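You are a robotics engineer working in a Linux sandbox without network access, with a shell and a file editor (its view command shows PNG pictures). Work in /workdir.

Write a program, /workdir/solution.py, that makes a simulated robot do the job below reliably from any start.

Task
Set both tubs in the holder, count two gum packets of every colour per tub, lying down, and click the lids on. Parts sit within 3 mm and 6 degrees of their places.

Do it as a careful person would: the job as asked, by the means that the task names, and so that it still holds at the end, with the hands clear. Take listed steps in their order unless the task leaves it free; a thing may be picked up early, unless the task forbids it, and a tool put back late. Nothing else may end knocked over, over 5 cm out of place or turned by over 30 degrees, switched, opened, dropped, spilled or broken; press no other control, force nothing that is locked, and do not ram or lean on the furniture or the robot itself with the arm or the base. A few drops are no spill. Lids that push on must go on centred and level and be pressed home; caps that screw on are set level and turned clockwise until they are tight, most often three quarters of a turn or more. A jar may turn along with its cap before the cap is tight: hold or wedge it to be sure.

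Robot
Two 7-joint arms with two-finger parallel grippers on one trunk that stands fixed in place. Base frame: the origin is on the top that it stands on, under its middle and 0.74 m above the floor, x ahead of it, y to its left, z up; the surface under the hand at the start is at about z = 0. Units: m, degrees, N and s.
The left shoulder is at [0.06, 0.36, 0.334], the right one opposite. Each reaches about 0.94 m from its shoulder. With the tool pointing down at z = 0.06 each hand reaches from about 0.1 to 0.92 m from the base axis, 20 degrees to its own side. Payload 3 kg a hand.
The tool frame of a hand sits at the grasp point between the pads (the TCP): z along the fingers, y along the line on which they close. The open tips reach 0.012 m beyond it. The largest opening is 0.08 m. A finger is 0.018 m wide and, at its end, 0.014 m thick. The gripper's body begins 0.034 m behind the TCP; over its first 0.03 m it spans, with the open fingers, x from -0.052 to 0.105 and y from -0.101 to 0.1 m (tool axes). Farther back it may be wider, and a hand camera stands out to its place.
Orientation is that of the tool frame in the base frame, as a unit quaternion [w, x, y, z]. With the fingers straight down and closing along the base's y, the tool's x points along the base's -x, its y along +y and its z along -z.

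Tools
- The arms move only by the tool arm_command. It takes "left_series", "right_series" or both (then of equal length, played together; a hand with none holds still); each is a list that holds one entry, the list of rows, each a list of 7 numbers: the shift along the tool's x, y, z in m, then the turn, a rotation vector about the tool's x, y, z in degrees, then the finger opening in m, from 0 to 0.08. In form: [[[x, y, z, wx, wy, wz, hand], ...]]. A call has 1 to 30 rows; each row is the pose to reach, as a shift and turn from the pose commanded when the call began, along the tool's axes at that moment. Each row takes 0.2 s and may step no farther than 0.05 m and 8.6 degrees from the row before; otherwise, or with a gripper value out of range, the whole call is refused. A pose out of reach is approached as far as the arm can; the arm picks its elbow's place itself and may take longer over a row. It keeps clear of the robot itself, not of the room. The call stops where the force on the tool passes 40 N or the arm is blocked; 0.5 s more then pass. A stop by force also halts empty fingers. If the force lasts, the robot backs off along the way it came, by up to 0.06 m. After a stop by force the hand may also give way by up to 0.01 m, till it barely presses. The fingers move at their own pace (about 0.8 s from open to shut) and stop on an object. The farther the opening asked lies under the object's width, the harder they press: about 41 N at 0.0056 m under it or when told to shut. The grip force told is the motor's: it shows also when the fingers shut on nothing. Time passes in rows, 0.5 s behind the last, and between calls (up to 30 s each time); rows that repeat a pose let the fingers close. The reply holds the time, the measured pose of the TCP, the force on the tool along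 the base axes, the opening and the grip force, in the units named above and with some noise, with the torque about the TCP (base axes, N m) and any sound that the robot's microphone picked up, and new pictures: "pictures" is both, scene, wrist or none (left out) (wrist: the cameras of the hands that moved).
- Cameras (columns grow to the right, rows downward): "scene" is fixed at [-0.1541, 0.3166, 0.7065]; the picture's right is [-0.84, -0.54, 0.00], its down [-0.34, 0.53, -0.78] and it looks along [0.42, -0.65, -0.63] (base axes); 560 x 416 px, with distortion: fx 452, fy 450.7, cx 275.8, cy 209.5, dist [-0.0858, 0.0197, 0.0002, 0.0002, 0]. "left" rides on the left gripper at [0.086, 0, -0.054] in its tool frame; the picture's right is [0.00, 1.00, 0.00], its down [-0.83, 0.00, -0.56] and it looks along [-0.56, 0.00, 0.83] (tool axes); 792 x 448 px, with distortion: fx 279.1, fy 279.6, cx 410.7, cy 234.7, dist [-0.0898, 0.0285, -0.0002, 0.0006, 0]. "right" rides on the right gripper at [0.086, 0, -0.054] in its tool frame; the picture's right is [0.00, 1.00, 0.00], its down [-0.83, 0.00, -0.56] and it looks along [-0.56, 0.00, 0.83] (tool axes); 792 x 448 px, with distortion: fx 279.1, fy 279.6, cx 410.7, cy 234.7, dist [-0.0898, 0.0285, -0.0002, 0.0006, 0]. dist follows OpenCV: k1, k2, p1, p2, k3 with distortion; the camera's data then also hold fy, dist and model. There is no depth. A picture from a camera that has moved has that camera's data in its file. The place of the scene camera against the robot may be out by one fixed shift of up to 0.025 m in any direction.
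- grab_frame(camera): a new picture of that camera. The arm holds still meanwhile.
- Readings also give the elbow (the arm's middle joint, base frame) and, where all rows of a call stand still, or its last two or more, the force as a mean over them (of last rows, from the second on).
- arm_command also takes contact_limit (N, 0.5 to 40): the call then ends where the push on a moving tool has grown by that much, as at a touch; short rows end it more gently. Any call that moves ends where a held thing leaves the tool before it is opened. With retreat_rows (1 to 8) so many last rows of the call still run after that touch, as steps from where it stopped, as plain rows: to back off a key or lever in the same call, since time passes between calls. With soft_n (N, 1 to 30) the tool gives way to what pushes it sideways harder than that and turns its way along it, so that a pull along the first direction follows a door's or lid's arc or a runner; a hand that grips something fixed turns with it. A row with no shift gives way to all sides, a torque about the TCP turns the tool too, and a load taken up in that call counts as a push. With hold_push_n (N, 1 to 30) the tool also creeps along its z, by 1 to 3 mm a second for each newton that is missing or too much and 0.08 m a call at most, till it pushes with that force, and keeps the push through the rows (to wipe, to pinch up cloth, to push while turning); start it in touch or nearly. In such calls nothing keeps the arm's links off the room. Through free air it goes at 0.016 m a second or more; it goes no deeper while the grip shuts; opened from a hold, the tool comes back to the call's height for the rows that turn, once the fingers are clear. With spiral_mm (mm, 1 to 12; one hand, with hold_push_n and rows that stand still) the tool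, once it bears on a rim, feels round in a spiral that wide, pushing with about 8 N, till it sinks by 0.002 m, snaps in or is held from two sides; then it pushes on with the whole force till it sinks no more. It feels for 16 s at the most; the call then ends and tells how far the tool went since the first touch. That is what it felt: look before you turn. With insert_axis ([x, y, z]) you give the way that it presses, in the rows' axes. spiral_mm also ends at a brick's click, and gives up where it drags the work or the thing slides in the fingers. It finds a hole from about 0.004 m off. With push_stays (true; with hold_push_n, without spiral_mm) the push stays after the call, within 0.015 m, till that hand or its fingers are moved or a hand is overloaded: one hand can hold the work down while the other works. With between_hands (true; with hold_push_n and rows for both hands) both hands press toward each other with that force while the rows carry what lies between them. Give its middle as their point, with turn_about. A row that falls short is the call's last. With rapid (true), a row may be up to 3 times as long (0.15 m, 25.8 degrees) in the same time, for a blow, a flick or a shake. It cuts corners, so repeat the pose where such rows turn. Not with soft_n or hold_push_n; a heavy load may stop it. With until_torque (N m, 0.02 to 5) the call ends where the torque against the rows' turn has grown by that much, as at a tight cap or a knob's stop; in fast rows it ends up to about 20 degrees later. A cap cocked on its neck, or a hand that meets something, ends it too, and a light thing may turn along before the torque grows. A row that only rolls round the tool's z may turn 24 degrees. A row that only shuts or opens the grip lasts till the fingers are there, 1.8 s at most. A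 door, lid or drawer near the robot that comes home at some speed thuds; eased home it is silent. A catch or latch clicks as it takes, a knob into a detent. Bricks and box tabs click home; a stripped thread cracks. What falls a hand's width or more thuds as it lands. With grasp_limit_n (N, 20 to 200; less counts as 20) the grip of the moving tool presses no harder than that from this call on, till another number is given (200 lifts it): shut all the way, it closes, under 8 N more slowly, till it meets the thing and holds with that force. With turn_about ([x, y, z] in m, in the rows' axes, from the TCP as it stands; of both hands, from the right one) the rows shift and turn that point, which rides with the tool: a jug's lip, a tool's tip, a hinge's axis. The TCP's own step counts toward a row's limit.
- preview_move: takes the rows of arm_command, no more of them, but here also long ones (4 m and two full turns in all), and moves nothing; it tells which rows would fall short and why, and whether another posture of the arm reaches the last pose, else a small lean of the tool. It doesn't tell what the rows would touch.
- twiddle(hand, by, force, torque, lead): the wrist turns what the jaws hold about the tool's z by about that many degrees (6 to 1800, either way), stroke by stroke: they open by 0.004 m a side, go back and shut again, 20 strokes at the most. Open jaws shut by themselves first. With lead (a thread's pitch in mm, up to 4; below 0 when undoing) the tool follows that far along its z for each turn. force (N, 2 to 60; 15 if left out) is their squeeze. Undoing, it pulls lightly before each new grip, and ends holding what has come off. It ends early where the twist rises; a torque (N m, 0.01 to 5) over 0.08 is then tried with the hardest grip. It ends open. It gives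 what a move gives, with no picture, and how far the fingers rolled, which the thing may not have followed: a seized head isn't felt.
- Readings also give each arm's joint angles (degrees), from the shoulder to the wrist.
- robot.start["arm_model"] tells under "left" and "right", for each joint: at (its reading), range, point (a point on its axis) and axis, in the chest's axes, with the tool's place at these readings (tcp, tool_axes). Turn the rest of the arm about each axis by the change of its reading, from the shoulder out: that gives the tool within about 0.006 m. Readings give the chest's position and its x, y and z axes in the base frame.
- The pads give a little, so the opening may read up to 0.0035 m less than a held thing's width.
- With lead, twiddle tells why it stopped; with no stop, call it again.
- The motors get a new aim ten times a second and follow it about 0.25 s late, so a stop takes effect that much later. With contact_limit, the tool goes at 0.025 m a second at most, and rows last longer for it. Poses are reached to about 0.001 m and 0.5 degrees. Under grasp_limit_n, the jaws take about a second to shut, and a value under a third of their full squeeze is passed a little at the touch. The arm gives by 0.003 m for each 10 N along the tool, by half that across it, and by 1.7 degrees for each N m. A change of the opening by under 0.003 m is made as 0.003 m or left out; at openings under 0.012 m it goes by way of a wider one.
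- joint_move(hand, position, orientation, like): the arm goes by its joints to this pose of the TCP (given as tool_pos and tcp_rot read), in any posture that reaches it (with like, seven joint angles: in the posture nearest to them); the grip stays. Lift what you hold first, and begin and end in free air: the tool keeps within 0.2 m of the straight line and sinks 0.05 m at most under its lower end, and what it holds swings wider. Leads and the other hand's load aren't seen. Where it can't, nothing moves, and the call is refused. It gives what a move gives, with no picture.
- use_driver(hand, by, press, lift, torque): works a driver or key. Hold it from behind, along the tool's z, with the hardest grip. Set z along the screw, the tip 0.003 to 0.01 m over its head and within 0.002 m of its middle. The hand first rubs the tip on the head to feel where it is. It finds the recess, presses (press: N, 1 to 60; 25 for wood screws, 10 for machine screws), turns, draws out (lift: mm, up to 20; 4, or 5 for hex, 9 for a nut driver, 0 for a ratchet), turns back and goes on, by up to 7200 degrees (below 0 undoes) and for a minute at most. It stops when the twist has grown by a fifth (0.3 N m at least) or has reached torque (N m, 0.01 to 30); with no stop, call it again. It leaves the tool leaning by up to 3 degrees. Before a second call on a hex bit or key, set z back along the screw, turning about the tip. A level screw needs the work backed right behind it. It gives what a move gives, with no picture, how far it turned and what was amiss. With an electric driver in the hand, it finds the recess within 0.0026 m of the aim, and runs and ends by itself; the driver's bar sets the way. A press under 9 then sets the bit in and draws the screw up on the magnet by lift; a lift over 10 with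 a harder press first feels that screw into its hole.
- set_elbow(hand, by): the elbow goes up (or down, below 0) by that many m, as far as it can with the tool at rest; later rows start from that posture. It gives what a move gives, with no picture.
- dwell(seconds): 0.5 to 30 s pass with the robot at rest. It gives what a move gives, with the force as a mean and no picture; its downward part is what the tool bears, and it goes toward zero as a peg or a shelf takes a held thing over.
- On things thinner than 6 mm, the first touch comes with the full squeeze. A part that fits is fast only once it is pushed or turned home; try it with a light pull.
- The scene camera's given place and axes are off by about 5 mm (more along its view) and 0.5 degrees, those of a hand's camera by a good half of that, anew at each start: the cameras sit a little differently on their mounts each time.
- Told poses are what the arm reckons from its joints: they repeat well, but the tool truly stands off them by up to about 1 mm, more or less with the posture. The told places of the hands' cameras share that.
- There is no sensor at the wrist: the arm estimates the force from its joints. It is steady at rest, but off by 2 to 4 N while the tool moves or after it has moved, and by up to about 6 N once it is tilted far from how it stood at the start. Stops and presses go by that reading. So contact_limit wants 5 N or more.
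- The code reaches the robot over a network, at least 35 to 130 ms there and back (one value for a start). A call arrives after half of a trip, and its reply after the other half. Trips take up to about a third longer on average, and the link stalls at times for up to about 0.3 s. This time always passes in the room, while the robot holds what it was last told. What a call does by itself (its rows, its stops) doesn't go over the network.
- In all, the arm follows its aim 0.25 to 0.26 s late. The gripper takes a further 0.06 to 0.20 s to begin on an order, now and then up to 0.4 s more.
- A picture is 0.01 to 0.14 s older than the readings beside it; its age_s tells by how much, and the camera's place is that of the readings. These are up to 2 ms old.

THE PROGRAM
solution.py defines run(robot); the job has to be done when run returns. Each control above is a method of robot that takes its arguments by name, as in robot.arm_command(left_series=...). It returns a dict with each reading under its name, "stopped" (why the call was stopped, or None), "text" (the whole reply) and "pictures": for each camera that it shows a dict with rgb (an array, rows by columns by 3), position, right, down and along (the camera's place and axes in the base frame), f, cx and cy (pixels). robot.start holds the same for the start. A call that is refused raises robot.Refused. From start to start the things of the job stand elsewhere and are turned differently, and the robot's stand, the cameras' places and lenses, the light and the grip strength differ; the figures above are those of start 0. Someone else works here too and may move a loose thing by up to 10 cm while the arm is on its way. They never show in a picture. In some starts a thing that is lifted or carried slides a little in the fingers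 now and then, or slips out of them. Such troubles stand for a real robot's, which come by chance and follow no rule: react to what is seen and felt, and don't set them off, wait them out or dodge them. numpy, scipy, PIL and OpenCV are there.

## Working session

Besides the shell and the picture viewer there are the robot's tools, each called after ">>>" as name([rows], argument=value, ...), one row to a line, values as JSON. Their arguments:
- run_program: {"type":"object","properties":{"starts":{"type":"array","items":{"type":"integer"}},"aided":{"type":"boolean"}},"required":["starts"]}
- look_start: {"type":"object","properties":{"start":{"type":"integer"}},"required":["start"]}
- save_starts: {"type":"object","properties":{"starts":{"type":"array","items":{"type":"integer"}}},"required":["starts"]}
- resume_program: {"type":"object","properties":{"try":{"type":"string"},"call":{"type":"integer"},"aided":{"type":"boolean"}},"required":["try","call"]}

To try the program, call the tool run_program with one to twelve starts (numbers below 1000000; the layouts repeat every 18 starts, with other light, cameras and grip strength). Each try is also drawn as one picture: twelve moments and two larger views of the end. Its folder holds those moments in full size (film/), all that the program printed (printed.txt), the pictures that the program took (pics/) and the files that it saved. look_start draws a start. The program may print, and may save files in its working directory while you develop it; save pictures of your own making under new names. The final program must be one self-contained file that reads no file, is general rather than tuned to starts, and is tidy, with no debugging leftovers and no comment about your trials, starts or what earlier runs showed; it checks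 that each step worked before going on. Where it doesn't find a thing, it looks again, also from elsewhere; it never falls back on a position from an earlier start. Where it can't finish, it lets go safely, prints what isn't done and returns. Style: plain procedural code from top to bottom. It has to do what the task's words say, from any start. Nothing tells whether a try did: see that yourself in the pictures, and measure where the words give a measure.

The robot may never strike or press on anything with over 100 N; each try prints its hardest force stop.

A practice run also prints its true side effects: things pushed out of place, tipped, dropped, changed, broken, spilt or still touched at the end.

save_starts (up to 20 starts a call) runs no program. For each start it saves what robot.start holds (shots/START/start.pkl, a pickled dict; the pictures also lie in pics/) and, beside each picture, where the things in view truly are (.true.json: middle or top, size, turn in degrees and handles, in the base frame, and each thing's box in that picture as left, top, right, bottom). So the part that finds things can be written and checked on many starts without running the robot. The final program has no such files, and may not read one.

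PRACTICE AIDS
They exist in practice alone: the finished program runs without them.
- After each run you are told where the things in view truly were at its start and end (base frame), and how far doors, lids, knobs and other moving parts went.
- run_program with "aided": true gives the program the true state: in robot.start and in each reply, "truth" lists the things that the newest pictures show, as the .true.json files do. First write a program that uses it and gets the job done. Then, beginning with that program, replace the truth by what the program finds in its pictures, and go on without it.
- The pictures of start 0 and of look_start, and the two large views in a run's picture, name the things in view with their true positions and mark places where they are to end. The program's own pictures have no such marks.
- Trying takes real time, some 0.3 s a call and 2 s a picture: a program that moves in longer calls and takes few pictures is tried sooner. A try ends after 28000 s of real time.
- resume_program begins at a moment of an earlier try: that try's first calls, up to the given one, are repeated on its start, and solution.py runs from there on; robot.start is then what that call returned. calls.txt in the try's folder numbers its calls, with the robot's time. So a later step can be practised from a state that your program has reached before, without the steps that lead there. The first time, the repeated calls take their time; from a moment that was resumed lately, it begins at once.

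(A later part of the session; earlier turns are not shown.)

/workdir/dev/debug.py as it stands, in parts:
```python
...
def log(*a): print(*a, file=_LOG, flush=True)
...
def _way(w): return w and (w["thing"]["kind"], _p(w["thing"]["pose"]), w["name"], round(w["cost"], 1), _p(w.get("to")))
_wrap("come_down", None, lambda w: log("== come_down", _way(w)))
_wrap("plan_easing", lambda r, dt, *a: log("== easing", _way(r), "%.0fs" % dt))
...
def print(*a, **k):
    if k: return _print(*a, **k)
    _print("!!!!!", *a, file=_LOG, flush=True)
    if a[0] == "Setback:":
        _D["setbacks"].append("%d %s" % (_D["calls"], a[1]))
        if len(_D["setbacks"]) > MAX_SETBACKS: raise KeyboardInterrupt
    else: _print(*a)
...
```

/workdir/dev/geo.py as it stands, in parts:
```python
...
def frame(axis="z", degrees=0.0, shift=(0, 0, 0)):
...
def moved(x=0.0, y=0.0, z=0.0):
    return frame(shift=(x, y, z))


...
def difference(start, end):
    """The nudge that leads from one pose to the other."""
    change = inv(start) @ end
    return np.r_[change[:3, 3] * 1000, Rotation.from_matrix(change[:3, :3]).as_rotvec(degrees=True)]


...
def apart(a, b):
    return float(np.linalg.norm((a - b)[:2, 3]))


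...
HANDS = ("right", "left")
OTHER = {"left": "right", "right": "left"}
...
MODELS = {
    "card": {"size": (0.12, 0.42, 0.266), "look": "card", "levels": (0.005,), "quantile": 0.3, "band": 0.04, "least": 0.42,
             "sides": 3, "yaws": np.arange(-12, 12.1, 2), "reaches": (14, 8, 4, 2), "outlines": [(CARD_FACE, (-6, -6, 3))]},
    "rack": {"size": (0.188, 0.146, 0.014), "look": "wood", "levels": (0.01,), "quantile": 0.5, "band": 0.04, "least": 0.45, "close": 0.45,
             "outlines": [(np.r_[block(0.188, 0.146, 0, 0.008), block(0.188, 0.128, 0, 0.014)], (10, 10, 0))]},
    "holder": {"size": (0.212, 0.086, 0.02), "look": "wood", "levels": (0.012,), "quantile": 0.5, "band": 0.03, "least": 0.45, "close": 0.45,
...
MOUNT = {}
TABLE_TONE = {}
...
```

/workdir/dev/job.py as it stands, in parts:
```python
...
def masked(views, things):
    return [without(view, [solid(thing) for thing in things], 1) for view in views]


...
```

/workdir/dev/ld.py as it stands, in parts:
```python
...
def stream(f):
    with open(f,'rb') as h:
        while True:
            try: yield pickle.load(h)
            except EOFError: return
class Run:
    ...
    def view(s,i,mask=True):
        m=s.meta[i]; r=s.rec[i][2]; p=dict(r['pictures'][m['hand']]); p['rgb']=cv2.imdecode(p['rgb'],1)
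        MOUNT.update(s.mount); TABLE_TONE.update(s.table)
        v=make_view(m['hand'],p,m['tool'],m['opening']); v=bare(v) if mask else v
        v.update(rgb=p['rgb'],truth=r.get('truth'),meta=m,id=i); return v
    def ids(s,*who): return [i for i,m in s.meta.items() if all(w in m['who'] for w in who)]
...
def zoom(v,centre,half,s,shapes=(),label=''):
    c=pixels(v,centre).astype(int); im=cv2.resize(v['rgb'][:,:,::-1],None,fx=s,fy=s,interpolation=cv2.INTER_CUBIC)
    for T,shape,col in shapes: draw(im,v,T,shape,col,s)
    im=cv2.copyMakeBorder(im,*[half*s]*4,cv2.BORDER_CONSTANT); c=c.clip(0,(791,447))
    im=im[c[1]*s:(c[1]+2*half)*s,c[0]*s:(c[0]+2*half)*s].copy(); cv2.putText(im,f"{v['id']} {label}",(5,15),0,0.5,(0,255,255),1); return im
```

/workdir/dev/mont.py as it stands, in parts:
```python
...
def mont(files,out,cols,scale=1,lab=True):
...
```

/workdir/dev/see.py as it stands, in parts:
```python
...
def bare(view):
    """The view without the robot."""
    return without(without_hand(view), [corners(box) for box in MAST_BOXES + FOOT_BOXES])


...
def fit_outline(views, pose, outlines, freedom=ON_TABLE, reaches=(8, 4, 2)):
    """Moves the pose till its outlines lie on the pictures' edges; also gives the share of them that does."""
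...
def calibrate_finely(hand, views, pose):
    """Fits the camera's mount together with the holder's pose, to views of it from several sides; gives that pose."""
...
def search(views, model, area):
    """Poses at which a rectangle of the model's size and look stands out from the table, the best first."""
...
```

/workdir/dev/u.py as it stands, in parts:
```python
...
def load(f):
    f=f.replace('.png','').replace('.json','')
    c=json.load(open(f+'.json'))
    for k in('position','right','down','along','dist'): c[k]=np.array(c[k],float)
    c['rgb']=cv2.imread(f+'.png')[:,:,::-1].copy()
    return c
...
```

View /workdir/v/a.png

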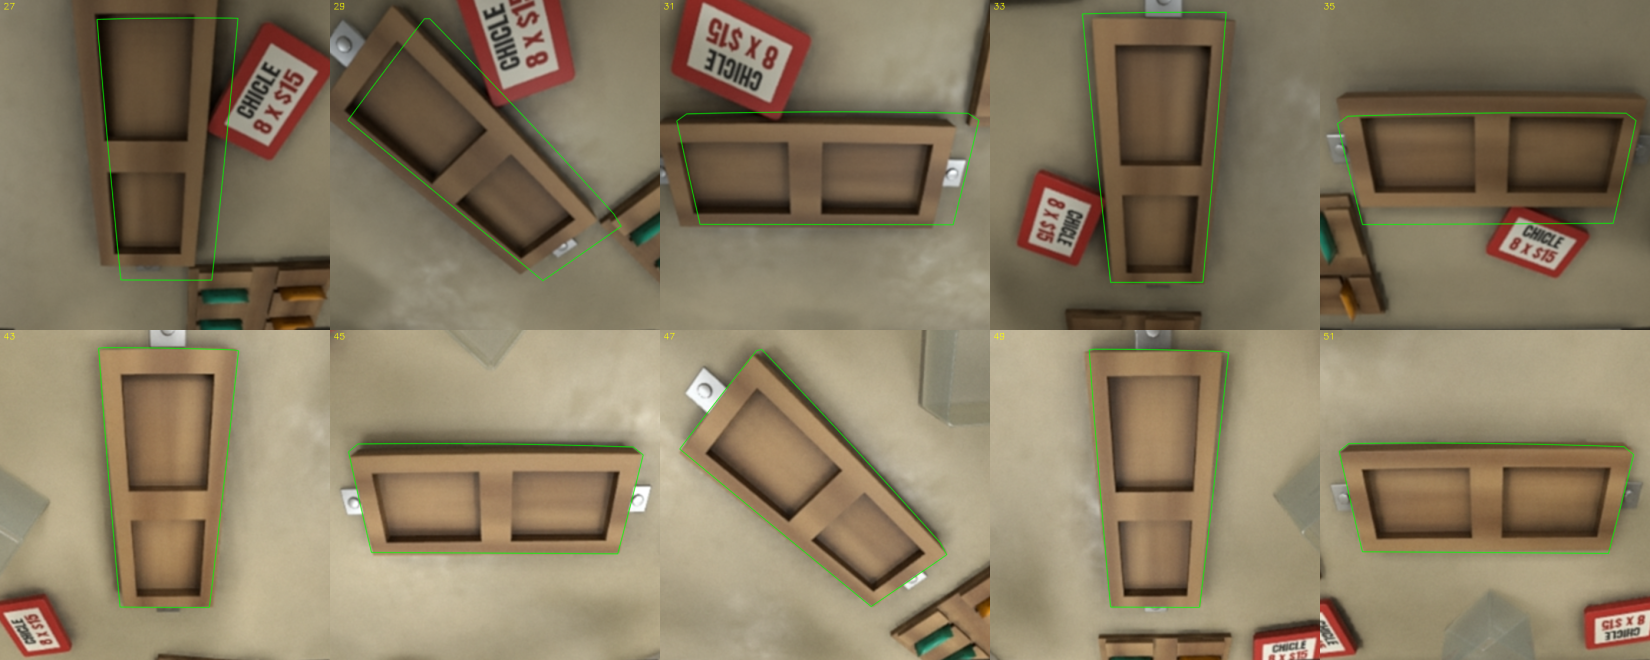

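```bash
cd /workdir; cat > dev/t11.py <<'E'
exec(open('/workdir/dev/ld.py').read())
HY={108:-.33,109:-.03,110:-.03,111:.07,112:-.03,113:-.03,114:-.33,115:-.43,116:-.43,117:-.13,118:-.13,119:-.03}
def prep(s):
    R=Run(f'014_start{s}'); out={'T':frame('z',90,(.27 if s==113 else .32,HY[s],0)),'table':R.table}
    first=R.meta[R.ids('tune')[0]]; out['rough']=first['mount']; out['things']=first['things']
    out['views']=[R.view(i,False) for i in R.ids('tune')]
    for v in out['views']: v.pop('meta')
    out['picks']=[R.view(i,False) for i in R.ids('come_down') if R.meta[i]['tool'][2,3]<0.1 and 'seat_tub' in R.meta[i]['who']+['seat_tub']][:6]
    return out
if __name__=='__main__':
  for s in map(int,sys.argv[1:]):
    o=prep(s); pickle.dump(o,open(f'/tmp/tune{s}.pkl','wb'))
E
OMP_NUM_THREADS=1 python3 dev/t11.py 108 109 110 111 112 113 114 115 116 117 118 119; cat > /tmp/a.py <<'E'
exec(open('/workdir/dev/ld.py').read())
for s in (109,111,117,118):
    o=pickle.load(open(f'/tmp/tune{s}.pkl','rb')); TABLE_TONE.update(o['table']); T=o['T']
    others=[t for t in o['things'] if t['kind'] in('lid','rack','tub')]
    for h in HANDS:
        MOUNT.update(o['rough']); V=masked([v for v in o['views'] if v['hand']==h],others)
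        P=calibrate_finely(h,V,T); print(s,h,difference(np.eye(4),MOUNT[h]).round(2),difference(T,P).round(1)[[0,1,5]])
        for v in V:
            p,sup=fit_outline([bare(v)],T,MODELS['holder']['outlines'],(30,30,30,0,0,20)); print('     turn %4.0f'%np.degrees(np.arctan2(v['tool'][1,1],v['tool'][0,1])),difference(T,p).round(1)[[0,1,2,5]],round(sup,2))
E
OMP_NUM_THREADS=1 python3 /tmp/a.py
```

```text
109 right [-2.42  0.74  8.45 -0.25  0.52  0.05] [-0.3 -0.9  0.2]
     turn  -45 [-0.1 -0.5 -0.9  0.3] 1.0
     turn  -90 [-0.5 -0.5 -0.7  0.1] 1.0
     turn -135 [-0.1 -0.6 -1.   0.2] 1.0
     turn  180 [-0.6 -1.2  0.7  0.1] 0.99
     turn   90 [ 0.1 -1.3 -0.8  0.3] 0.99
109 left [ 3.02  0.31  2.83  0.05 -0.46  0.1 ] [ 1.8  0.1 -0.2]
     turn  -90 [ 1.8  0.6 -0.8 -0.2] 1.0
     turn  -45 [ 1.7  0.5 -1.3 -0.1] 1.0
     turn   -0 [ 1.9 -0.2  0.1 -0.3] 1.0
     turn   45 [ 1.8  0.  -0.1 -0.3] 1.0
     turn   90 [ 1.4 -0.2 -0.7 -0.1] 0.99
111 right [-0.35 -0.74  8.99 -0.29  0.74 -0.11] [-0.1 -0.6  0. ]
     turn    0 [-0.1 -1.3  2.4  0.2] 0.82
     turn  -45 [-0.2 -0.  -0.9  0. ] 0.96
     turn  -90 [-0.   0.4 -1.3 -0.1] 1.0
     turn -180 [-0.3 -0.7 -0.1  0. ] 0.97
     turn   90 [-0.1 -1.  -1.   0.1] 1.0
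111 left [ 1.26 -3.97 -4.39 -0.28  0.22 -0.09] [-0.2  1.4 -0.2]
     turn  -90 [-0.4  1.8 -0.6 -0.2] 0.99
     turn  -45 [-0.2  2.1 -1.  -0.2] 1.0
     turn   -0 [ 0.3  1.   1.  -0.2] 1.0
     turn   45 [-0.2  1.6  0.2 -0.1] 1.0
     turn   90 [-0.6  1.  -0.5 -0.1] 0.99
117 right [ 0.97 -1.64 -3.59 -0.16  0.13 -0.03] [ 0.2 -0.5 -0.1]
     turn  -45 [ 0.1 -0.2 -0.7  0. ] 1.0
     turn  -90 [ 0.4 -0.2 -0.7 -0.1] 1.0
     turn -135 [ 0.  -0.  -0.7 -0.1] 1.0
     turn  180 [-0.2 -0.8  0.7 -0.2] 1.0
     turn   90 [ 0.6 -0.9 -0.8  0. ] 0.97
117 left [-3.69 -4.69 -2.24 -0.63  1.07 -0.35] [-0.1  1.2  1. ]
     turn  180 [-0.5  0.9  0.7  0.9] 1.0
     turn  -90 [-0.2  2.3 -1.3  1. ] 1.0
     turn  -45 [-0.2  1.5 -0.8  1. ] 1.0
     turn    0 [0.2 1.2 0.  1. ] 1.0
     turn   90 [ 0.2  0.3 -1.3  1.1] 0.97
118 right [-1.45 -1.69  7.46 -0.35  0.25 -0.49] [-1.1  0.   0.4]
     turn  -45 [-0.9  0.4 -1.3  0.4] 0.99
     turn  -90 [-1.2  0.9 -1.6  0.4] 0.98
     turn -135 [-1.2  0.5 -1.6  0.4] 0.99
     turn -180 [-1.2 -0.1 -0.5  0.3] 1.0
     turn   90 [-1.  -0.9 -1.4  0.5] 0.99
118 left [-0.31  0.79  1.51 -0.25  0.07 -0.  ] [ 0.5 -0.9  0. ]
     turn  180 [ 0.2 -1.2  0.8 -0.1] 1.0
     turn  -90 [ 0.2 -0.2 -0.9 -0. ] 0.98
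     turn  -45 [ 0.3 -0.8 -0.1  0.1] 1.0
     turn   -0 [ 1.  -1.1  0.4 -0. ] 1.0
     turn   90 [ 0.4 -1.3 -0.8  0.2] 0.96
```

```bash
cd /workdir; cat > dev/sb.py <<'E'
"""sb.py glob pattern [max]: compact context of setbacks"""
import sys,glob,re
pat=sys.argv[2]; mx=int(sys.argv[3]) if len(sys.argv)>3 else 99
for f in sorted(glob.glob(f'/workdir/runs/{sys.argv[1]}/log.txt')):
    hold=tub=last=way=''; n=0
    for l in open(f):
        l=l.rstrip()
        if l.startswith('     hold'): hold=l.strip()[8:].replace(' mm','').replace(' deg','')
        elif l.startswith('     in tub') and l.strip()!='in tub []': tub=' '.join('%s/%s/%s'%t[:3] for t in eval(l.strip()[7:].replace('np.float64','')))
        elif l.startswith('== come_down'): way=re.search(r"\('(left|right)', \(([^)]*)\)",l); way=way[2].replace(' ','') if way else ''
        elif re.match(r'\d+ ',l): last=re.sub(r' op .*?\] ',' ',l.replace('arm_c ','').replace('<keep_trying',''))[:100]
        elif l.startswith('!!!!!') and re.search(pat,l) and n<mx:
            n+=1; print(f.split('/')[-2][-3:],last,'|',way,'|',hold,'|',tub)
E
python3 dev/sb.py '014_*' 'held up' 4 | sed -E 's/STOP stopped in row ([0-9]+).*\| \(?0/r\1 | 0/' | cut -c1-230
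```

```text
108 213 t399 add_packet r [0.322, -0.3868, 0.0994] F [-1.2, -0.7, -0.3]  r3 | 0.028,180,8,0,0.0,0.0 | [-2.1 -0.0 -0.1 -0.3 tilt 91] | 5/1/15
108 448 t761 add_packet l [0.3194, -0.386, 0.0991] F [1.8, -0.6, 0.7]  r3 | 0.028,180,-8,0,0.0,0.0 | [1.6 0.3 -0.6 0.0 tilt 91] | 6/-1/15 16/0/15
109 219 t381 add_packet r [0.3212, -0.0788, 0.0585] F [0.0, -0.5, -1.3]  r4 | 0.028,0,0,0,0.0,0.0 | [-0.3 0.5 -0.9 -0.1 tilt 91] | -6/0/15 12/3/15 20/3/15 29/5/15
109 254 t458 add_packet l [0.3193, -0.0771, 0.0588] F [-1.1, -0.5, 4.1]  r5 | 0.028,0,0,0,0.0,0.0 | [-0.8 0.1 0.1 -0.5 tilt 91] | -6/0/15 12/3/15 20/3/15 29/5/15
109 281 t511 add_packet l [0.3198, -0.0766, 0.0991] F [0.4, 0.3, 1.0]  r3 | 0.028,0,0,0,0.0,0.0 | [2.2 -0.2 0.9 -0.2 tilt 90] | -6/0/15 12/3/15 20/3/15 29/5/15
109 310 t570 add_packet l [0.3192, -0.0775, 0.0577] F [-0.9, 0.3, 0.3]  r6 | 0.028,0,0,0,0.0,0.0 | [1.8 -0.3 -0.1 -0.1 tilt 90] | -6/0/15 12/3/15 20/3/15 29/5/15
110 186 t357 take<fetch r [0.2465, 0.2611, 0.0689] F [-0.1, 0.1, 0.0]   {'right hand out of reach, appro | 0.028,180,0,0,0.0,0.0 | [-1.3 -3.5 86.2 0.3 tilt 90] | 13/0/15 21/-3/15 29/-4/15
110 400 t699 add_packet r [0.3207, 0.0277, 0.0593] F [-0.8, 1.6, 3.5]  r5 | 0.028,0,-8,11,0.0,0.0 | [-0.5 0.2 -0.2 -0.7 tilt 87] | -18/-1/8 0/-1/15 14/-3/15 22/-2/15
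110 454 t824 add_packet r [0.3206, 0.0279, 0.0593] F [0.1, -0.4, 3.4]  r6 | 0.028,0,0,6,0.0,0.0 | [-1.2 0.6 0.5 0.2 tilt 87] | -18/-1/8 0/-1/15 14/-3/15 22/-2/15
111 107 t214 come_down<take l [0.2139, -0.3504, 0.0936] F [-0.4, -1.2, 0.1]   {'left hand out of reach,  | 0.08,180,-10,0,0.01,0.0 | [0.8 -3.5 0.5 -0.2 tilt 0] | 
111 111 t221 come_down<take l [0.2167, -0.3513, 0.093] F [-0.2, -0.3, -1.0]   {'left hand out of reach,  | 0.08,180,-10,0,0.01,0.0 | [0.8 -3.5 0.5 -0.2 tilt 0] | 
111 247 t439 add_packet r [0.3284, 0.1195, 0.1011] F [-1.1, 0.0, 1.6]  r2 | 0.028,0,0,0,0.0,0.0 | [6.7 -18.9 86.0 0.9 tilt 90] | 19/7/15 27/9/15 35/9/15
111 274 t499 add_packet r [0.3284, 0.1188, 0.101] F [0.2, 0.3, 1.6]  r3 | 0.028,0,0,0,0.0,0.0 | [7.1 -18.6 86.0 0.5 tilt 90] | 19/7/15 27/9/15 35/9/15
112 182 t352 add_packet r [0.3205, 0.0193, 0.0598] F [0.0, -0.4, 4.4]  r4 | 0.028,0,0,0,0.0,0.0 | [-1.8 -3.9 86.4 0.0 tilt 90] | 4/-2/15 14/-2/15 22/-2/15
112 228 t435 add_packet r [0.3203, 0.0273, 0.0593] F [-0.4, -0.2, 3.0]  r5 | 0.028,0,0,0,0.0,0.0 | [-1.7 0.1 0.4 -0.0 tilt 90] | -6/-1/15 13/-2/15 21/-2/15 29/-2/15
112 367 t664 add_packet l [0.3215, -0.0863, 0.1013] F [-0.1, -0.9, -0.2]  r2 | 0.028,180,0,0,0.0,0.0 | [-1.3 0.2 1.7 0.3 tilt 91] | 8/-1/15 17/-1/15
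113 344 t573 add_packet r [0.2695, 0.0272, 0.0613] F [-1.2, 1.8, 5.0]  r5 | 0.028,180,0,0,0.0,0.0 | [1.2 0.3 -0.7 -0.1 tilt 89] | -7/0/15 12/0/15 20/-1/15 28/-2/15
113 394 t663 add_packet l [0.2718, 0.0257, 0.0587] F [-0.2, -1.5, 1.9]  r5 | 0.028,180,0,0,0.0,0.0 | [-0.9 -0.7 1.1 -0.1 tilt 89] | -16/0/15 -7/-1/15 13/0/15 21/-1/15 29/-2/15
113 465 t795 add_packet l [0.2722, 0.0145, 0.0551] F [0.1, -0.3, 4.6]  r5 | 0.028,0,-8,0,0.0,0.0 | [1.5 0.1 1.1 -0.5 tilt 88] | -30/0/15 -22/-1/15 -14/-3/15 4/1/15 15/0/15 23/0/15 31/-2/15
114 611 t1041 come_down<take l [0.1598, -0.1895, 0.1017] F [-2.6, 0.3, 0.2]   {'left hand out of reach,  | 0.028,180,0,6,0.0,0.0 | [1.9 -0.5 0.4 -0.2 tilt 90] | -25/-4/15 -7/1/15 12/-2/15 20/0/15 28/-3/15
114 615 t1046 come_down<take l [0.1574, -0.1934, 0.0892] F [-0.6, -0.7, 2.5]   {'left hand out of reach, | 0.028,180,8,11,0.0,0.0 | [1.9 -0.5 0.4 -0.2 tilt 90] | -25/-4/15 -7/1/15 12/-2/15 20/0/15 28/-3/15
114 619 t1054 come_down<take l [0.1567, -0.1955, 0.0925] F [-3.7, 0.3, -0.4]   {'left hand out of reach, | 0.028,0,-8,-11,0.0,0.0 | [1.9 -0.5 0.4 -0.2 tilt 90] | -25/-4/15 -7/1/15 12/-2/15 20/0/15 28/-3/15
114 698 t1192 add_packet r [0.3199, -0.3868, 0.0592] F [-1.5, 1.1, 3.3]  r5 | 0.028,0,8,0,0.0,0.0 | [-1.8 -0.2 0.0 -0.0 tilt 89] | -28/-4/15 -12/1/15 6/-1/15 15/-2/15 23/0/15 31/-3/15
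115 336 t565 add_packet l [0.3221, -0.3818, 0.1005] F [1.1, 1.0, 1.8]  r3 | 0.028,0,0,0,0.0,0.0 | [-2.4 0.6 0.3 -0.1 tilt 91] | 8/-3/15 16/-2/15
115 386 t659 add_packet l [0.3218, -0.3812, 0.1007] F [0.7, 1.2, 2.0]  r3 | 0.028,0,0,0,0.0,0.0 | [-4.1 -6.4 85.6 0.0 tilt 90] | 7/-4/15 16/-4/15 24/-2/15
115 565 t978 take<fetch r [0.2447, -0.218, 0.0531] F [0.9, 0.4, 0.5]   {'right hand out of reach, approa | 0.028,180,8,0,0.0,0.0 | [0.7 0.6 -0.2 -0.2 tilt 91] | -16/-1/8 7/-1/15 16/-1/15
116 298 t473 add_packet l [0.3202, -0.3759, 0.0589] F [0.0, 0.9, 2.2]  r5 | 0.028,180,0,0,0.0,0.0 | [-3.2 -8.9 85.6 -0.3 tilt 90] | 9/-3/15 17/0/15 25/-2/15
116 350 t568 add_packet l [0.3216, -0.3764, 0.0576] F [-0.8, -1.0, 0.9]  r6 | 0.028,180,0,0,0.0,0.0 | [-2.4 0.1 -0.1 -0.2 tilt 90] | 10/-4/15 18/0/15 26/-2/15
116 399 t663 add_packet l [0.3204, -0.376, 0.0674] F [0.8, -0.6, 1.1]  r4 | 0.028,180,0,-6,0.0,0.0 | [-1.1 0.5 1.1 0.1 tilt 93] | 2/0/23 11/-5/15 19/-2/15 27/-3/15
116 429 t723 add_packet l [0.3203, -0.3752, 0.0591] F [-0.3, -0.2, 3.7]  r5 | 0.028,180,0,0,0.0,0.0 | [-2.1 -0.1 -0.3 0.1 tilt 90] | 2/0/23 11/-5/15 19/-2/15 27/-3/15
117 236 t418 add_packet r [0.3207, -0.0735, 0.0591] F [0.1, 0.1, 1.3]  r5 | 0.028,0,0,0,0.0,0.0 | [-0.2 0.4 1.2 0.4 tilt 89] | -15/1/15 -6/1/15 12/2/15 20/4/15 28/2/15
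118 119 t203 come_down<take r [0.2695, -0.4381, 0.0927] F [-0.5, -1.4, -0.9]   {'right hand out of reach | 0.028,180,-8,0,0.0,0.0 | [-1.4 -0.2 0.2 -0.1 tilt 90] | 8/-2/15
118 124 t214 come_down<take r [0.2697, -0.4389, 0.0998] F [0.3, -0.7, -0.9]   {'right hand out of reach, | 0.028,0,8,0,0.0,0.0 | [-1.4 -0.2 0.2 -0.1 tilt 90] | 8/-2/15
118 128 t220 come_down<take r [0.2717, -0.4392, 0.0731] F [0.3, 0.0, 1.1]   {'right hand out of reach, a | 0.028,0,8,0,0.0,0.0 | [-1.4 -0.2 0.2 -0.1 tilt 90] | 8/-2/15
118 134 t235 take<fetch r [0.2688, -0.4393, 0.0475] F [0.8, -1.2, -0.4]   {'right hand out of reach, app | 0.028,180,-8,0,0.0,0.0 | [-1.4 -0.2 0.2 -0.1 tilt 90] | 8/-2/15
```

```bash
cd /workdir; cat > dev/rows.py <<'E'
exec(open('/workdir/dev/ld.py').read())
def rows(name,mx=99):
    R=Run(name); n=0; print('##',name)
    for i,m in R.meta.items():
        if m['who'][1]=='add_packet' or m['who'][0]=='add_packet':
            tr=R.rec[i][2].get('truth') or []; h=m['hand']
            tubs=[t for t in tr if t['name'].endswith('tub') and apart(moved(*t['centre']),m['tool'])<0.03]
            if not tubs: continue
            c=np.array(tubs[0]['centre']); P=sorted(((np.array(t['centre'])-c)*1000).tolist()+[t['tilt'],t['yaw']] for t in tr if 'packet' in t['name'] and norm(np.array(t['centre'])[:2]-c[:2])<0.04)
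            P=sorted(P,key=lambda p:-p[1])
            Z=[(np.array(R.rec[k][2][h+'_tool_pos'])-c*(1,1,0))*1000 for k in range(i-5,i-1) if isinstance(R.rec[k][2],dict)]
            print(i,h[0],'tub %.1f %.1f'%(c[0]*1000%10,c[1]*1000%100),'|',' '.join('%.1f@%.0f'%(z[1],z[2]) for z in Z[:3]),'|',' '.join('%.1f%s'%(p[1],'' if abs(p[3]-90)<3 and p[2]<-16 else '(t%d z%.0f)'%(p[3],p[2]+41-12.5)) for p in P),'| x',' '.join('%.0f'%p[0] for p in P)); n+=1
            if n>=mx: break
for a in sys.argv[2:]: rows(a,int(sys.argv[1]))
E
OMP_NUM_THREADS=1 python3 dev/rows.py 9 014_start109 014_start110 014_start113 014_start118 014_start119
```

```text
## 014_start109
126 r tub 1.0 17.0 | 7.0@68 7.0@48 5.8@54 | 6.0 | x 0
150 l tub 1.0 19.0 | -3.9@68 6.6@48 5.7@54 | 15.0 6.0 | x 0 0
167 l tub 9.0 19.0 | -3.8@68 6.2@49 6.1@54 | 26.0 18.0 6.0 | x -3 -1 -1
189 r tub 9.0 17.0 | -3.6@67 -5.7@48 -5.4@54 | 30.0 21.0 13.0 | x -3 -1 -1
206 r tub 9.0 17.0 | 4.6@68 -6.2@48 -4.9@53 | 30.0 21.0 13.0 -5.0 | x -3 -1 -1 2
370 l tub 0.0 18.0 | 5.5@68 -5.8@48 -4.7@53 | 32.0 24.0 16.0 -5.0 -13.0 | x -2 0 2 -3 2
387 l tub 0.0 19.0 | 4.7@68 6.9@48 6.5@53 | 32.0 24.0 16.0 7.0 -12.0 -20.0 | x -2 1 2 1 -2 2
432 l tub 0.0 19.0 | -3.2@68 -3.1@48 -3.1@54 | 32.0 24.0 16.0 7.0 -3.0 -12.0 -20.0 | x -2 1 2 1 -2 -2 3
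449 l tub 1.0 23.0 | 7.1@68 7.0@48 6.2@54 | 7.0 | x -1
## 014_start110
124 l tub 1.0 19.0 | 5.5@68 5.5@47 4.3@53 | 5.0 | x 2
141 l tub 1.0 19.0 | -5.7@68 5.3@48 4.4@54 | 14.0 4.0 | x 2 2
158 l tub 1.0 19.0 | -5.7@67 5.2@47 4.6@53 | 21.0 13.0 4.0 | x 2 2 0
181 r tub 0.0 18.0 | -3.6@67 -6.1@47 -5.7@53 | 30.0 22.0 14.0 | x 3 3 0
204 r tub 0.0 18.0 | 4.8@67 -6.2@48 -5.1@54 | 30.0 22.0 14.0 | x 3 3 0
221 r tub 0.0 18.0 | 4.8@68 -6.4@47 -5.2@53 | 30.0 22.0 14.0 -5.0 | x 3 3 0 1
238 r tub 0.0 18.0 | 4.8@68 6.7@48 6.7@53 | 31.0 23.0 15.0 6.0 -13.0 | x 3 3 0 1 1
255 r tub 0.0 18.0 | -3.4@67 -2.7@47 -2.7@53 | 31.0 23.0 15.0 6.0 -3.0 -13.0 | x 3 3 0 1 1 1
298 l tub 1.0 23.0 | 5.3@67 5.4@48 4.6@53 | 5.0 | x 1
## 014_start113
103 l tub 0.0 19.0 | 6.4@68 6.0@48 5.1@54 | 6.0 | x 0
129 l tub 0.0 19.0 | -4.4@68 6.3@47 5.0@53 | 16.0 7.0 | x 0 0
146 l tub 0.0 19.0 | -3.9@68 6.5@48 5.7@54 | 23.0 15.0 6.0 | x 0 0 0
169 r tub 0.0 17.0 | -2.7@67 -5.2@48 -4.7@53 | 30.0 22.0 14.0 | x 0 0 0
186 r tub 0.0 17.0 | 4.9@67 -6.1@48 -5.2@54 | 30.0 22.0 14.0 | x 0 0 0
203 r tub 0.0 17.0 | 5.7@67 -5.5@47 -4.5@53 | 30.0 22.0 14.0 -5.0 | x 0 0 0 0
220 r tub 0.0 18.0 | 4.2@68 5.8@48 5.7@54 | 31.0 23.0 15.0 7.0 -13.0 | x 0 0 0 -1 0
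237 r tub 0.0 17.0 | -2.4@67 -3.2@47 -3.1@53 | 31.0 23.0 15.0 7.0 -4.0 -13.0 | x 0 0 1 -1 0 0
259 l tub 1.0 23.0 | 5.6@67 5.9@48 5.4@54 | 6.0 | x 0
## 014_start118
107 l tub 0.0 19.0 | 6.0@67 5.7@47 5.4@53 | 6.0 | x 2
161 l tub 0.0 19.0 | -4.6@67 6.0@48 5.4@53 | 14.0 6.0 | x 2 -1
178 l tub 0.0 19.0 | -4.4@68 5.7@48 5.6@53 | 22.0 14.0 6.0 | x 2 -1 0
195 l tub 0.0 17.0 | -2.2@68 -5.1@47 -5.2@53 | 30.0 22.0 13.0 | x 1 -1 0
273 l tub 0.0 17.0 | 5.9@68 -4.6@47 -4.0@54 | 30.0 22.0 14.0 -4.0 | x 1 -1 0 -1
321 l tub 0.0 17.0 | 5.5@67 -5.5@48 -4.6@54 | 32.0 24.0 8.0(t180 z4) -7.0 -15.0 | x 1 -1 1 -1 0
338 l tub 0.0 19.0 | 3.0@68 4.8@47 5.1@53 | 32.0 24.0 8.0(t90 z18) 8.0(t180 z4) -13.0 -21.0 | x 1 -1 -1 1 -1 -1
## 014_start119
131 l tub 1.0 18.0 | 5.8@67 5.5@47 5.2@54 | 5.0 | x 0
148 l tub 1.0 18.0 | -4.7@68 6.3@48 5.0@54 | 16.0 6.0 | x 0 0
165 l tub 1.0 19.0 | -5.4@68 5.2@48 3.9@54 | 22.0 14.0 5.0 | x 0 0 -1
188 r tub 1.0 18.0 | -4.0@67 -6.4@48 -6.4@54 | 29.0 21.0 13.0 | x 0 0 -2
205 r tub 1.0 18.0 | 4.0@67 -7.2@48 -6.0@54 | 29.0 21.0 13.0 | x 0 0 -2
222 r tub 0.0 18.0 | 4.1@68 -6.9@48 -6.1@54 | 29.0 21.0 13.0 -6.0 | x 1 0 -1 -1
239 r tub 0.0 19.0 | 3.4@68 5.0@47 5.6@54 | 31.0 23.0 15.0 7.0 -13.0 | x 1 0 -1 -2 -2
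256 r tub 0.0 18.0 | -4.0@67 -3.9@47 -3.9@53 | 32.0 24.0 16.0 7.0 -4.0 -13.0 | x 1 0 -1 -2 -1 -2
290 l tub 1.0 23.0 | 5.6@67 5.2@48 5.4@53 | 5.0 | x 2
```

```bash
cd /workdir; cat > /tmp/a.py <<'E'
exec(open('/workdir/dev/ld.py').read())
ims=[]
for s,ids in ((110,(204,221,238,255)),(118,(178,273,321,338)),(119,(188,205,239,256))):
    R=Run(f'014_start{s}')
    for i in ids:
        j=max(k for k in R.ids('bring_over') if k<i); v=R.view(j)
        ims.append(zoom(v,np.r_[v['tool'][:2,3],0.03],65,3))
mont(ims,'v/a.png',4)
E
OMP_NUM_THREADS=1 python3 /tmp/a.py
```

```text
(no output)
```

View /workdir/v/a.png

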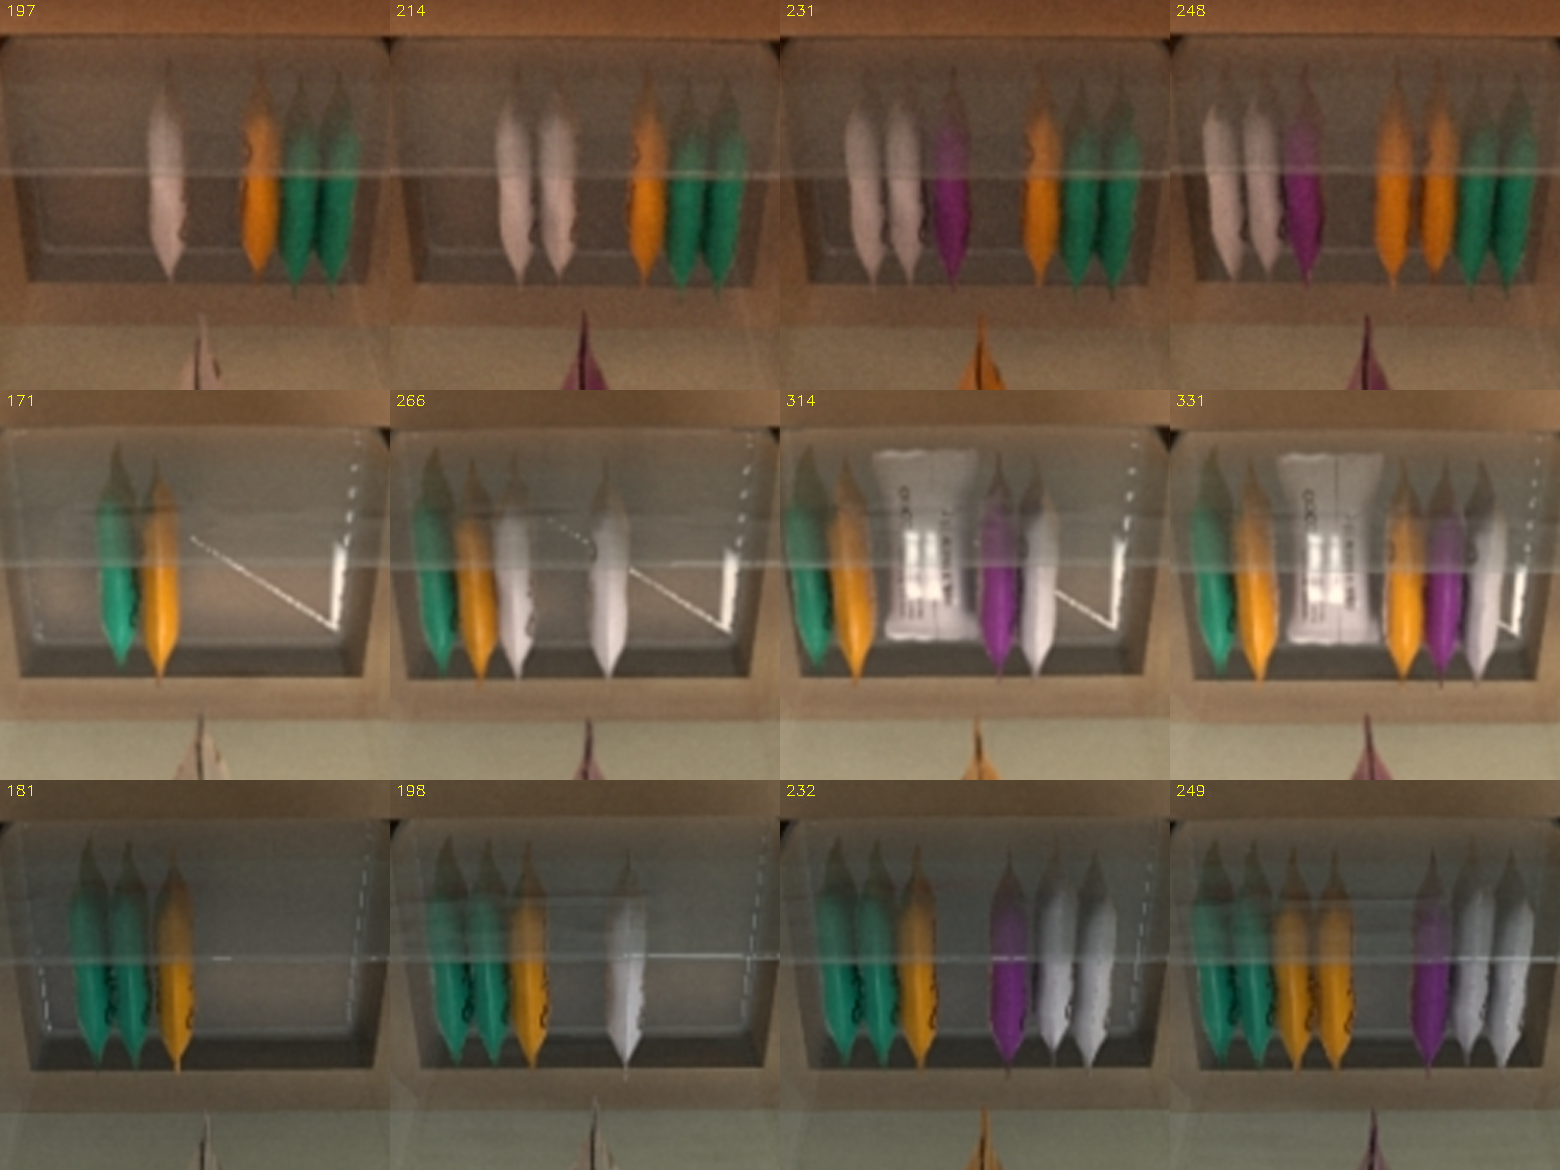

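```bash
cd /workdir; grep -h "out of reach" runs/014_*/log.txt | sed -E "s/ arm_c / /; s/ F \[[^]]*\] op [0-9.]+//; s/t[0-9]+ [a-z_<]+ //; s/ hand out of reach, approached as f[a-z ]*//" | cut -c1-190 | head -14; echo; for f in runs/014_*/log.txt; do echo "$f $(grep -c REFUSED $f) $(grep -c 'refuses' $f) $(grep -c 'no clear' $f) $(grep -c "can't be br" $f)"; done | sed 's/runs.014_start//; s/.log.txt//' | tr '\n' ';'; cat > /tmp/a.py <<'E'
exec(open('/workdir/dev/ld.py').read())
R=Run('014_start111'); print(R.rec[107][2]['text'][-700:])
for n,kw,r in R.rec:
    if isinstance(r,str): print(r); break
E
python3 /tmp/a.py
```

```text
186 r [0.2465, 0.2611, 0.0689] [99, 43, -27, 103, 28, 42, 68]   {'right': "row 1 (row 1: the arm would meet the robot's body; short by 0.006 m and 0.0 degrees)"}
107 l [0.2139, -0.3504, 0.0936] [37, 74, 64, 72, -55, 72, -94]   {'left': 'row 3 (row 3: the arm would meet the other arm; short by 0.011 m and 0.0 degrees)'}
108 l [0.2142, -0.3509, 0.1118] [34, 80, 75, 72, -65, 79, -91]   {'left': 'row 2 (row 2: the arm would meet the other arm; short by 0.016 m and 0.0 degrees)'}
111 l [0.2167, -0.3513, 0.093] [36, 76, 67, 71, -58, 74, -94]   {'left': 'row 4 (row 4: the arm would meet the other arm; short by 0.012 m and 0.0 degrees)'}
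112 l [0.2169, -0.3512, 0.1192] [33, 86, 83, 71, -74, 85, -90]   {'left': 'row 2 (row 2: the arm would meet the other arm; short by 0.007 m and 0.0 degrees)'}
282 l [0.2145, -0.3575, 0.1008] [41, 61, 48, 81, -40, 54, -90]   {'left': 'row 3 (row 3: the arm would meet the other arm; short by 0.01 m and 0.0 degrees)'}
512 l [0.3218, -0.3869, 0.1097] [46, 79, 64, 47, -64, 79, 87]   {'left': 'row 4 (row 4: the arm would meet the other arm; short by 0.015 m and 0.0 degrees)', 'head pan, tilt': '[-23.6, 60.7]
534 l [0.3214, -0.3871, 0.107] [46, 81, 66, 46, -66, 80, -92]   {'left': 'row 4 (row 4: the arm would meet the other arm; short by 0.018 m and 0.0 degrees)', 'head pan, tilt': '[-23.6, 60.7]
611 l [0.1598, -0.1895, 0.1017] [61, 23, 17, 129, -7, 24, 60]   {'left': "row 2 (row 2: the arm would meet the robot's body; short by 0.009 m and 0.0 degrees)", 'head pan, tilt': '[-23.6, 60
615 l [0.1574, -0.1934, 0.0892] [50, 27, 27, 128, 2, 24, 50]   {'left': "row 3 (row 3: the arm would meet the robot's body; short by 0.021 m and 0.0 degrees)", 'head pan, tilt': '[-23.6, 60.
619 l [0.1567, -0.1955, 0.0925] [50, 27, 27, 128, 3, 24, -130]   {'left': "row 3 (row 3: the arm would meet the robot's body; short by 0.024 m and 0.0 degrees)", 'head pan, tilt': '[-23.6, 6
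565 r [0.2447, -0.218, 0.0531] [-130, -10, 164, 160, -163, -3, -6]   {'right': 'row 5 (row 5: joint 3, 5 at its end (1 is at the shoulder); short by 0.007 m and 1.0 degre'}
119 r [0.2695, -0.4381, 0.0927] [66, -8, -72, 167, 135, -11, -138]   {'right': "row 3 (row 3: the arm would meet the robot's body; short by 0.024 m and 1.0 degrees)"}
124 r [0.2697, -0.4389, 0.0998] [57, -8, -65, 165, 143, -12, 32]   {'right': "row 2 (row 2: the arm would meet the robot's body; short by 0.008 m and 0.0 degrees)"}

108 131 0 1 11;109 15 2 0 0;110 34 8 0 0;111 19 2 0 0;112 4 0 0 0;113 18 2 0 0;114 89 0 0 4;115 126 0 1 5;116 82 0 0 3;117 64 2 0 2;118 19 4 0 0;119 33 8 0 0;ngles: [37.2, 73.9, 64.1, 72.2, -55.1, 72.1, -93.6]
left_elbow: [0.265, 0.1111, 0.387]
left hand out of reach, approached as far as the arm can: row 3 (row 3: the arm would meet the other arm; short by 0.011 m and 0.0 degrees)
right_tool_pos: [-0.0938, -0.7789, 0.3256]
right_tcp_rot: [0.002, 0.418, 0.908, 0.003]
right_ft_force: [0.5, 0.3, -1.4]
right_wrist_torque: [-0.09, 0.13, 0.27]
right_opening: 0.0796
right_gripper_force: 0.0
right_joint angles: [-102.9, -16.9, -7.0, 137.8, -2.0, 59.2, -59.1]
right_elbow: [0.0529, -0.3439, 0.66]
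left joints allow a turn about the tool's z of: [30.0, 0.0]
chest position: [-0.0001, 0.0, 0.334]
chest axes: [[1.0, 0.0, 0.0], [0.0, 1.0, 0.0], [0.0, 0.0, 1.0]]
it found no way there; nothing moved
```

```bash
cd /workdir; cat > dev/t12.py <<'E'
exec(open('/workdir/dev/ld.py').read())
def gather(pat):
    A=[];Rf=[];B=[]
    for d in sorted(glob.glob(f'/workdir/runs/{pat}/rec.pkl')):
        s=d.split('/')[-2]; cur=None
        for i,(n,kw,r) in enumerate(stream(d)):
            if isinstance(r,str):
                if n=='joint_move': h=kw['hand']; Rf.append(dict(s=s,i=i,h=h,q=np.array(kw['like']),o=cur[OTHER[h]],q0=cur[h],p=kw['position']))
                continue
            new={h:np.array(r[h+'_joint angles']) for h in HANDS}
            if n in('joint_move','arm_command'):
                h=kw.get('hand') or ('left' if 'left_series' in kw else 'right')
                e=dict(s=s,i=i,h=h,q=new[h],o=new[OTHER[h]],q0=cur[h],p=r[h+'_tool_pos'],n=n,like=kw.get('like'))
                A.append(e)
                if 'out of reach' in r['text']: B.append({**e,'why':r['text'].split('as far as the arm can:')[1].split('\n')[0]})
            cur=new
    return A,Rf,B
if __name__=='__main__': pickle.dump(gather('01[24]_*'),open('/tmp/moves.pkl','wb'))
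E
OMP_NUM_THREADS=1 python3 dev/t12.py; cat > /tmp/a.py <<'E'
exec(open('/workdir/dev/ld.py').read())
A,Rf,B=pickle.load(open('/tmp/moves.pkl','rb')); print(len(A),len(Rf),len(B))
# groups of refusals
last=None;G=[]
for r in Rf:
    k=(r['s'],r['h'],tuple(np.round(r['p'],3)))
    if k!=last or r['i']!=G[-1][-1]['i']+1: G.append([])
    G[-1].append(r); last=k
nxt={(a['s'],a['i']):a for a in A}
seen=set()
for g in G:
    r=g[0]; k=(r['h'],tuple(np.round(r['p'],2)),round(r['q'][6]/60))
    if k in seen: continue
    seen.add(k); a=nxt.get((r['s'],g[-1]['i']+1)); ok=a and np.allclose(a['p'],r['p'],atol=0.003)
    print(r['s'][-3:],r['h'][0],np.round(r['p'],2),r['q'].round().astype(int).tolist(),'from',r['q0'].round().astype(int).tolist()[:4],len(g),'OK '+str(a['q'].round().astype(int).tolist()[:3]) if ok else '')
E
python3 /tmp/a.py | tr -s ' ' | sed 's/, /,/g' | awk 'NR==1 || NR%2==0' | head -64
```

```text
7184 664 22
t11 l [ 0.26 -0.29 0.14] [65,37,10,95,-8,49,70] from [44,14,14,136] 1 
t11 l [ 0.33 -0.39 0.14] [71,66,-2,42,2,72,-117] from [44,10,15,136] 2 
t11 l [ 0.33 -0.4 0.14] [68,59,4,56,0,60,-117] from [29,23,12,82] 2 
t19 l [ 0.26 -0.29 0.14] [62,37,13,96,-10,49,-64] from [23,15,7,109] 1 
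t19 l [ 0.32 -0.32 0.14] [62,46,9,80,-8,56,-70] from [23,15,7,109] 1 
rt2 l [ 0.32 -0.4 0.14] [66,61,9,52,-3,64,-144] from [60,50,9,59] 1 
t22 l [ 0.34 -0.35 0.14] [61,52,11,68,-10,61,60] from [44,2,7,153] 1 
t22 l [ 0.26 -0.33 0.14] [64,44,12,84,-10,54,-114] from [44,-2,8,152] 1 
t26 r [ 0.32 -0.38 0.12] [84,-17,-73,162,129,-23,58] from [28,-6,-35,154] 1 
rt5 l [ 0.3 -0.36 0.14] [65,52,11,68,-10,61,-114] from [53,7,12,138] 1 
108 l [ 0.05 -0.13 0.2 ] [57,3,34,138,-2,40,93] from [76,2,10,138] 2 OK [10,16,81]
108 l [ 0.06 -0.14 0.14] [73,11,16,138,-6,32,-44] from [26,4,13,138] 3 OK [32,19,56]
108 r [ 0.32 -0.38 0.12] [-95,-17,74,162,-128,-24,-69] from [-34,-14,14,161] 7 
108 r [ 0.32 -0.38 0.12] [-76,18,82,153,143,-30,-141] from [-95,-14,67,146] 10 
108 l [ 0.32 -0.38 0.13] [68,61,4,54,-4,65,-108] from [38,12,11,135] 16 
108 l [ 0.43 -0.27 0.57] [-82,-49,101,44,28,90,-48] from [-52,-22,73,82] 1 OK [-89,-40,129]
108 l [ 0.27 -0.27 0.15] [34,46,45,93,-30,61,63] from [42,81,72,48] 1 OK [47,39,28]
109 l [ 0.29 -0.33 0.14] [63,45,12,82,-10,55,-66] from [21,15,9,108] 2 OK [50,48,29]
109 l [ 0.34 -0.4 0.14] [71,60,-2,54,-1,60,108] from [44,-2,8,153] 5 OK [54,69,34]
110 l [ 0.25 -0.36 0.14] [66,48,12,76,-11,57,45] from [17,17,7,93] 8 
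110 l [ 0.31 -0.4 0.14] [67,59,9,56,-15,59,-136] from [36,-1,16,152] 4 
111 l [ 0.25 -0.34 0.14] [63,48,14,76,-1,62,-117] from [22,17,8,105] 3 OK [40,59,49]
111 l [ 0.26 -0.35 0.14] [68,47,8,78,-7,56,-102] from [58,54,16,66] 4 
113 l [ 0.27 -0.36 0.14] [67,50,11,72,-10,59,-111] from [52,7,13,139] 4 
113 l [0.27 0.02 0.13] [4,1,53,154,11,31,-134] from [41,61,48,81] 1 OK [-29,8,83]
114 r [ 0.32 -0.28 0.13] [-48,16,76,150,146,-30,57] from [-93,-10,78,142] 8 
114 r [ 0.32 -0.28 0.13] [-75,-21,80,159,-127,-26,-44] from [-52,-14,24,160] 7 
114 r [ 0.32 -0.38 0.13] [-94,-16,73,162,-129,-23,-68] from [-15,-12,-7,148] 7 
114 l [ 0.32 -0.38 0.13] [42,79,69,52,-68,81,90] from [33,5,-3,135] 3 OK [43,77,65]
115 l [ 0.32 -0.37 0.15] [68,54,4,62,-4,64,-18] from [56,64,9,45] 4 OK [44,65,49]
115 r [ 0.44 -0.38 0.25] [147,21,-149,150,12,57,-12] from [4,-2,-16,153] 3 OK [108,45,-113]
115 r [ 0.43 -0.3 0.18] [43,-18,-27,170,61,2,-149] from [113,-21,-56,168] 20 
115 r [ 0.38 -0.04 0.24] [77,-19,-33,161,28,9,-18] from [111,-24,-54,167] 9 
115 r [ 0.43 -0.04 0.31] [69,-21,-31,151,16,22,-10] from [111,-24,-54,167] 9 
116 l [ 0.31 -0.33 0.19] [49,49,33,72,-27,69,30] from [43,70,56,56] 2 OK [38,57,53]
116 l [ 0.27 -0.34 0.19] [43,52,46,75,-38,72,-54] from [43,71,58,56] 2 OK [34,65,68]
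116 l [ 0.34 -0.24 0.8 ] [-69,-26,102,48,37,76,-80] from [-5,5,55,72] 2 
117 l [ 0.33 -0.37 0.2 ] [66,53,7,57,-6,70,-18] from [54,10,10,127] 2 OK [54,56,30]
117 r [ 0.45 -0.36 0.17] [30,-11,-22,162,88,5,12] from [40,-11,-58,157] 6 OK [82,-27,-73]
117 r [ 0.56 -0.36 0.26] [40,-11,-38,150,50,12,-7] from [82,-27,-73,156] 28 
118 l [ 0.27 -0.44 0.14] [68,62,13,53,-8,56,70] from [42,28,21,115] 2 
118 l [ 0.28 -0.35 0.14] [64,48,12,76,-10,57,72] from [17,16,6,106] 4 OK [40,60,50]
118 l [ 0.27 -0.43 0.14] [69,65,8,47,5,62,66] from [49,23,16,117] 3 
119 l [ 0.34 -0.26 0.17] [44,35,26,96,-20,53,-34] from [45,70,52,54] 1 OK [29,42,45]
119 l [ 0.26 -0.34 0.14] [74,45,0,80,0,55,-114] from [30,15,-1,107] 4 OK [38,62,56]
```

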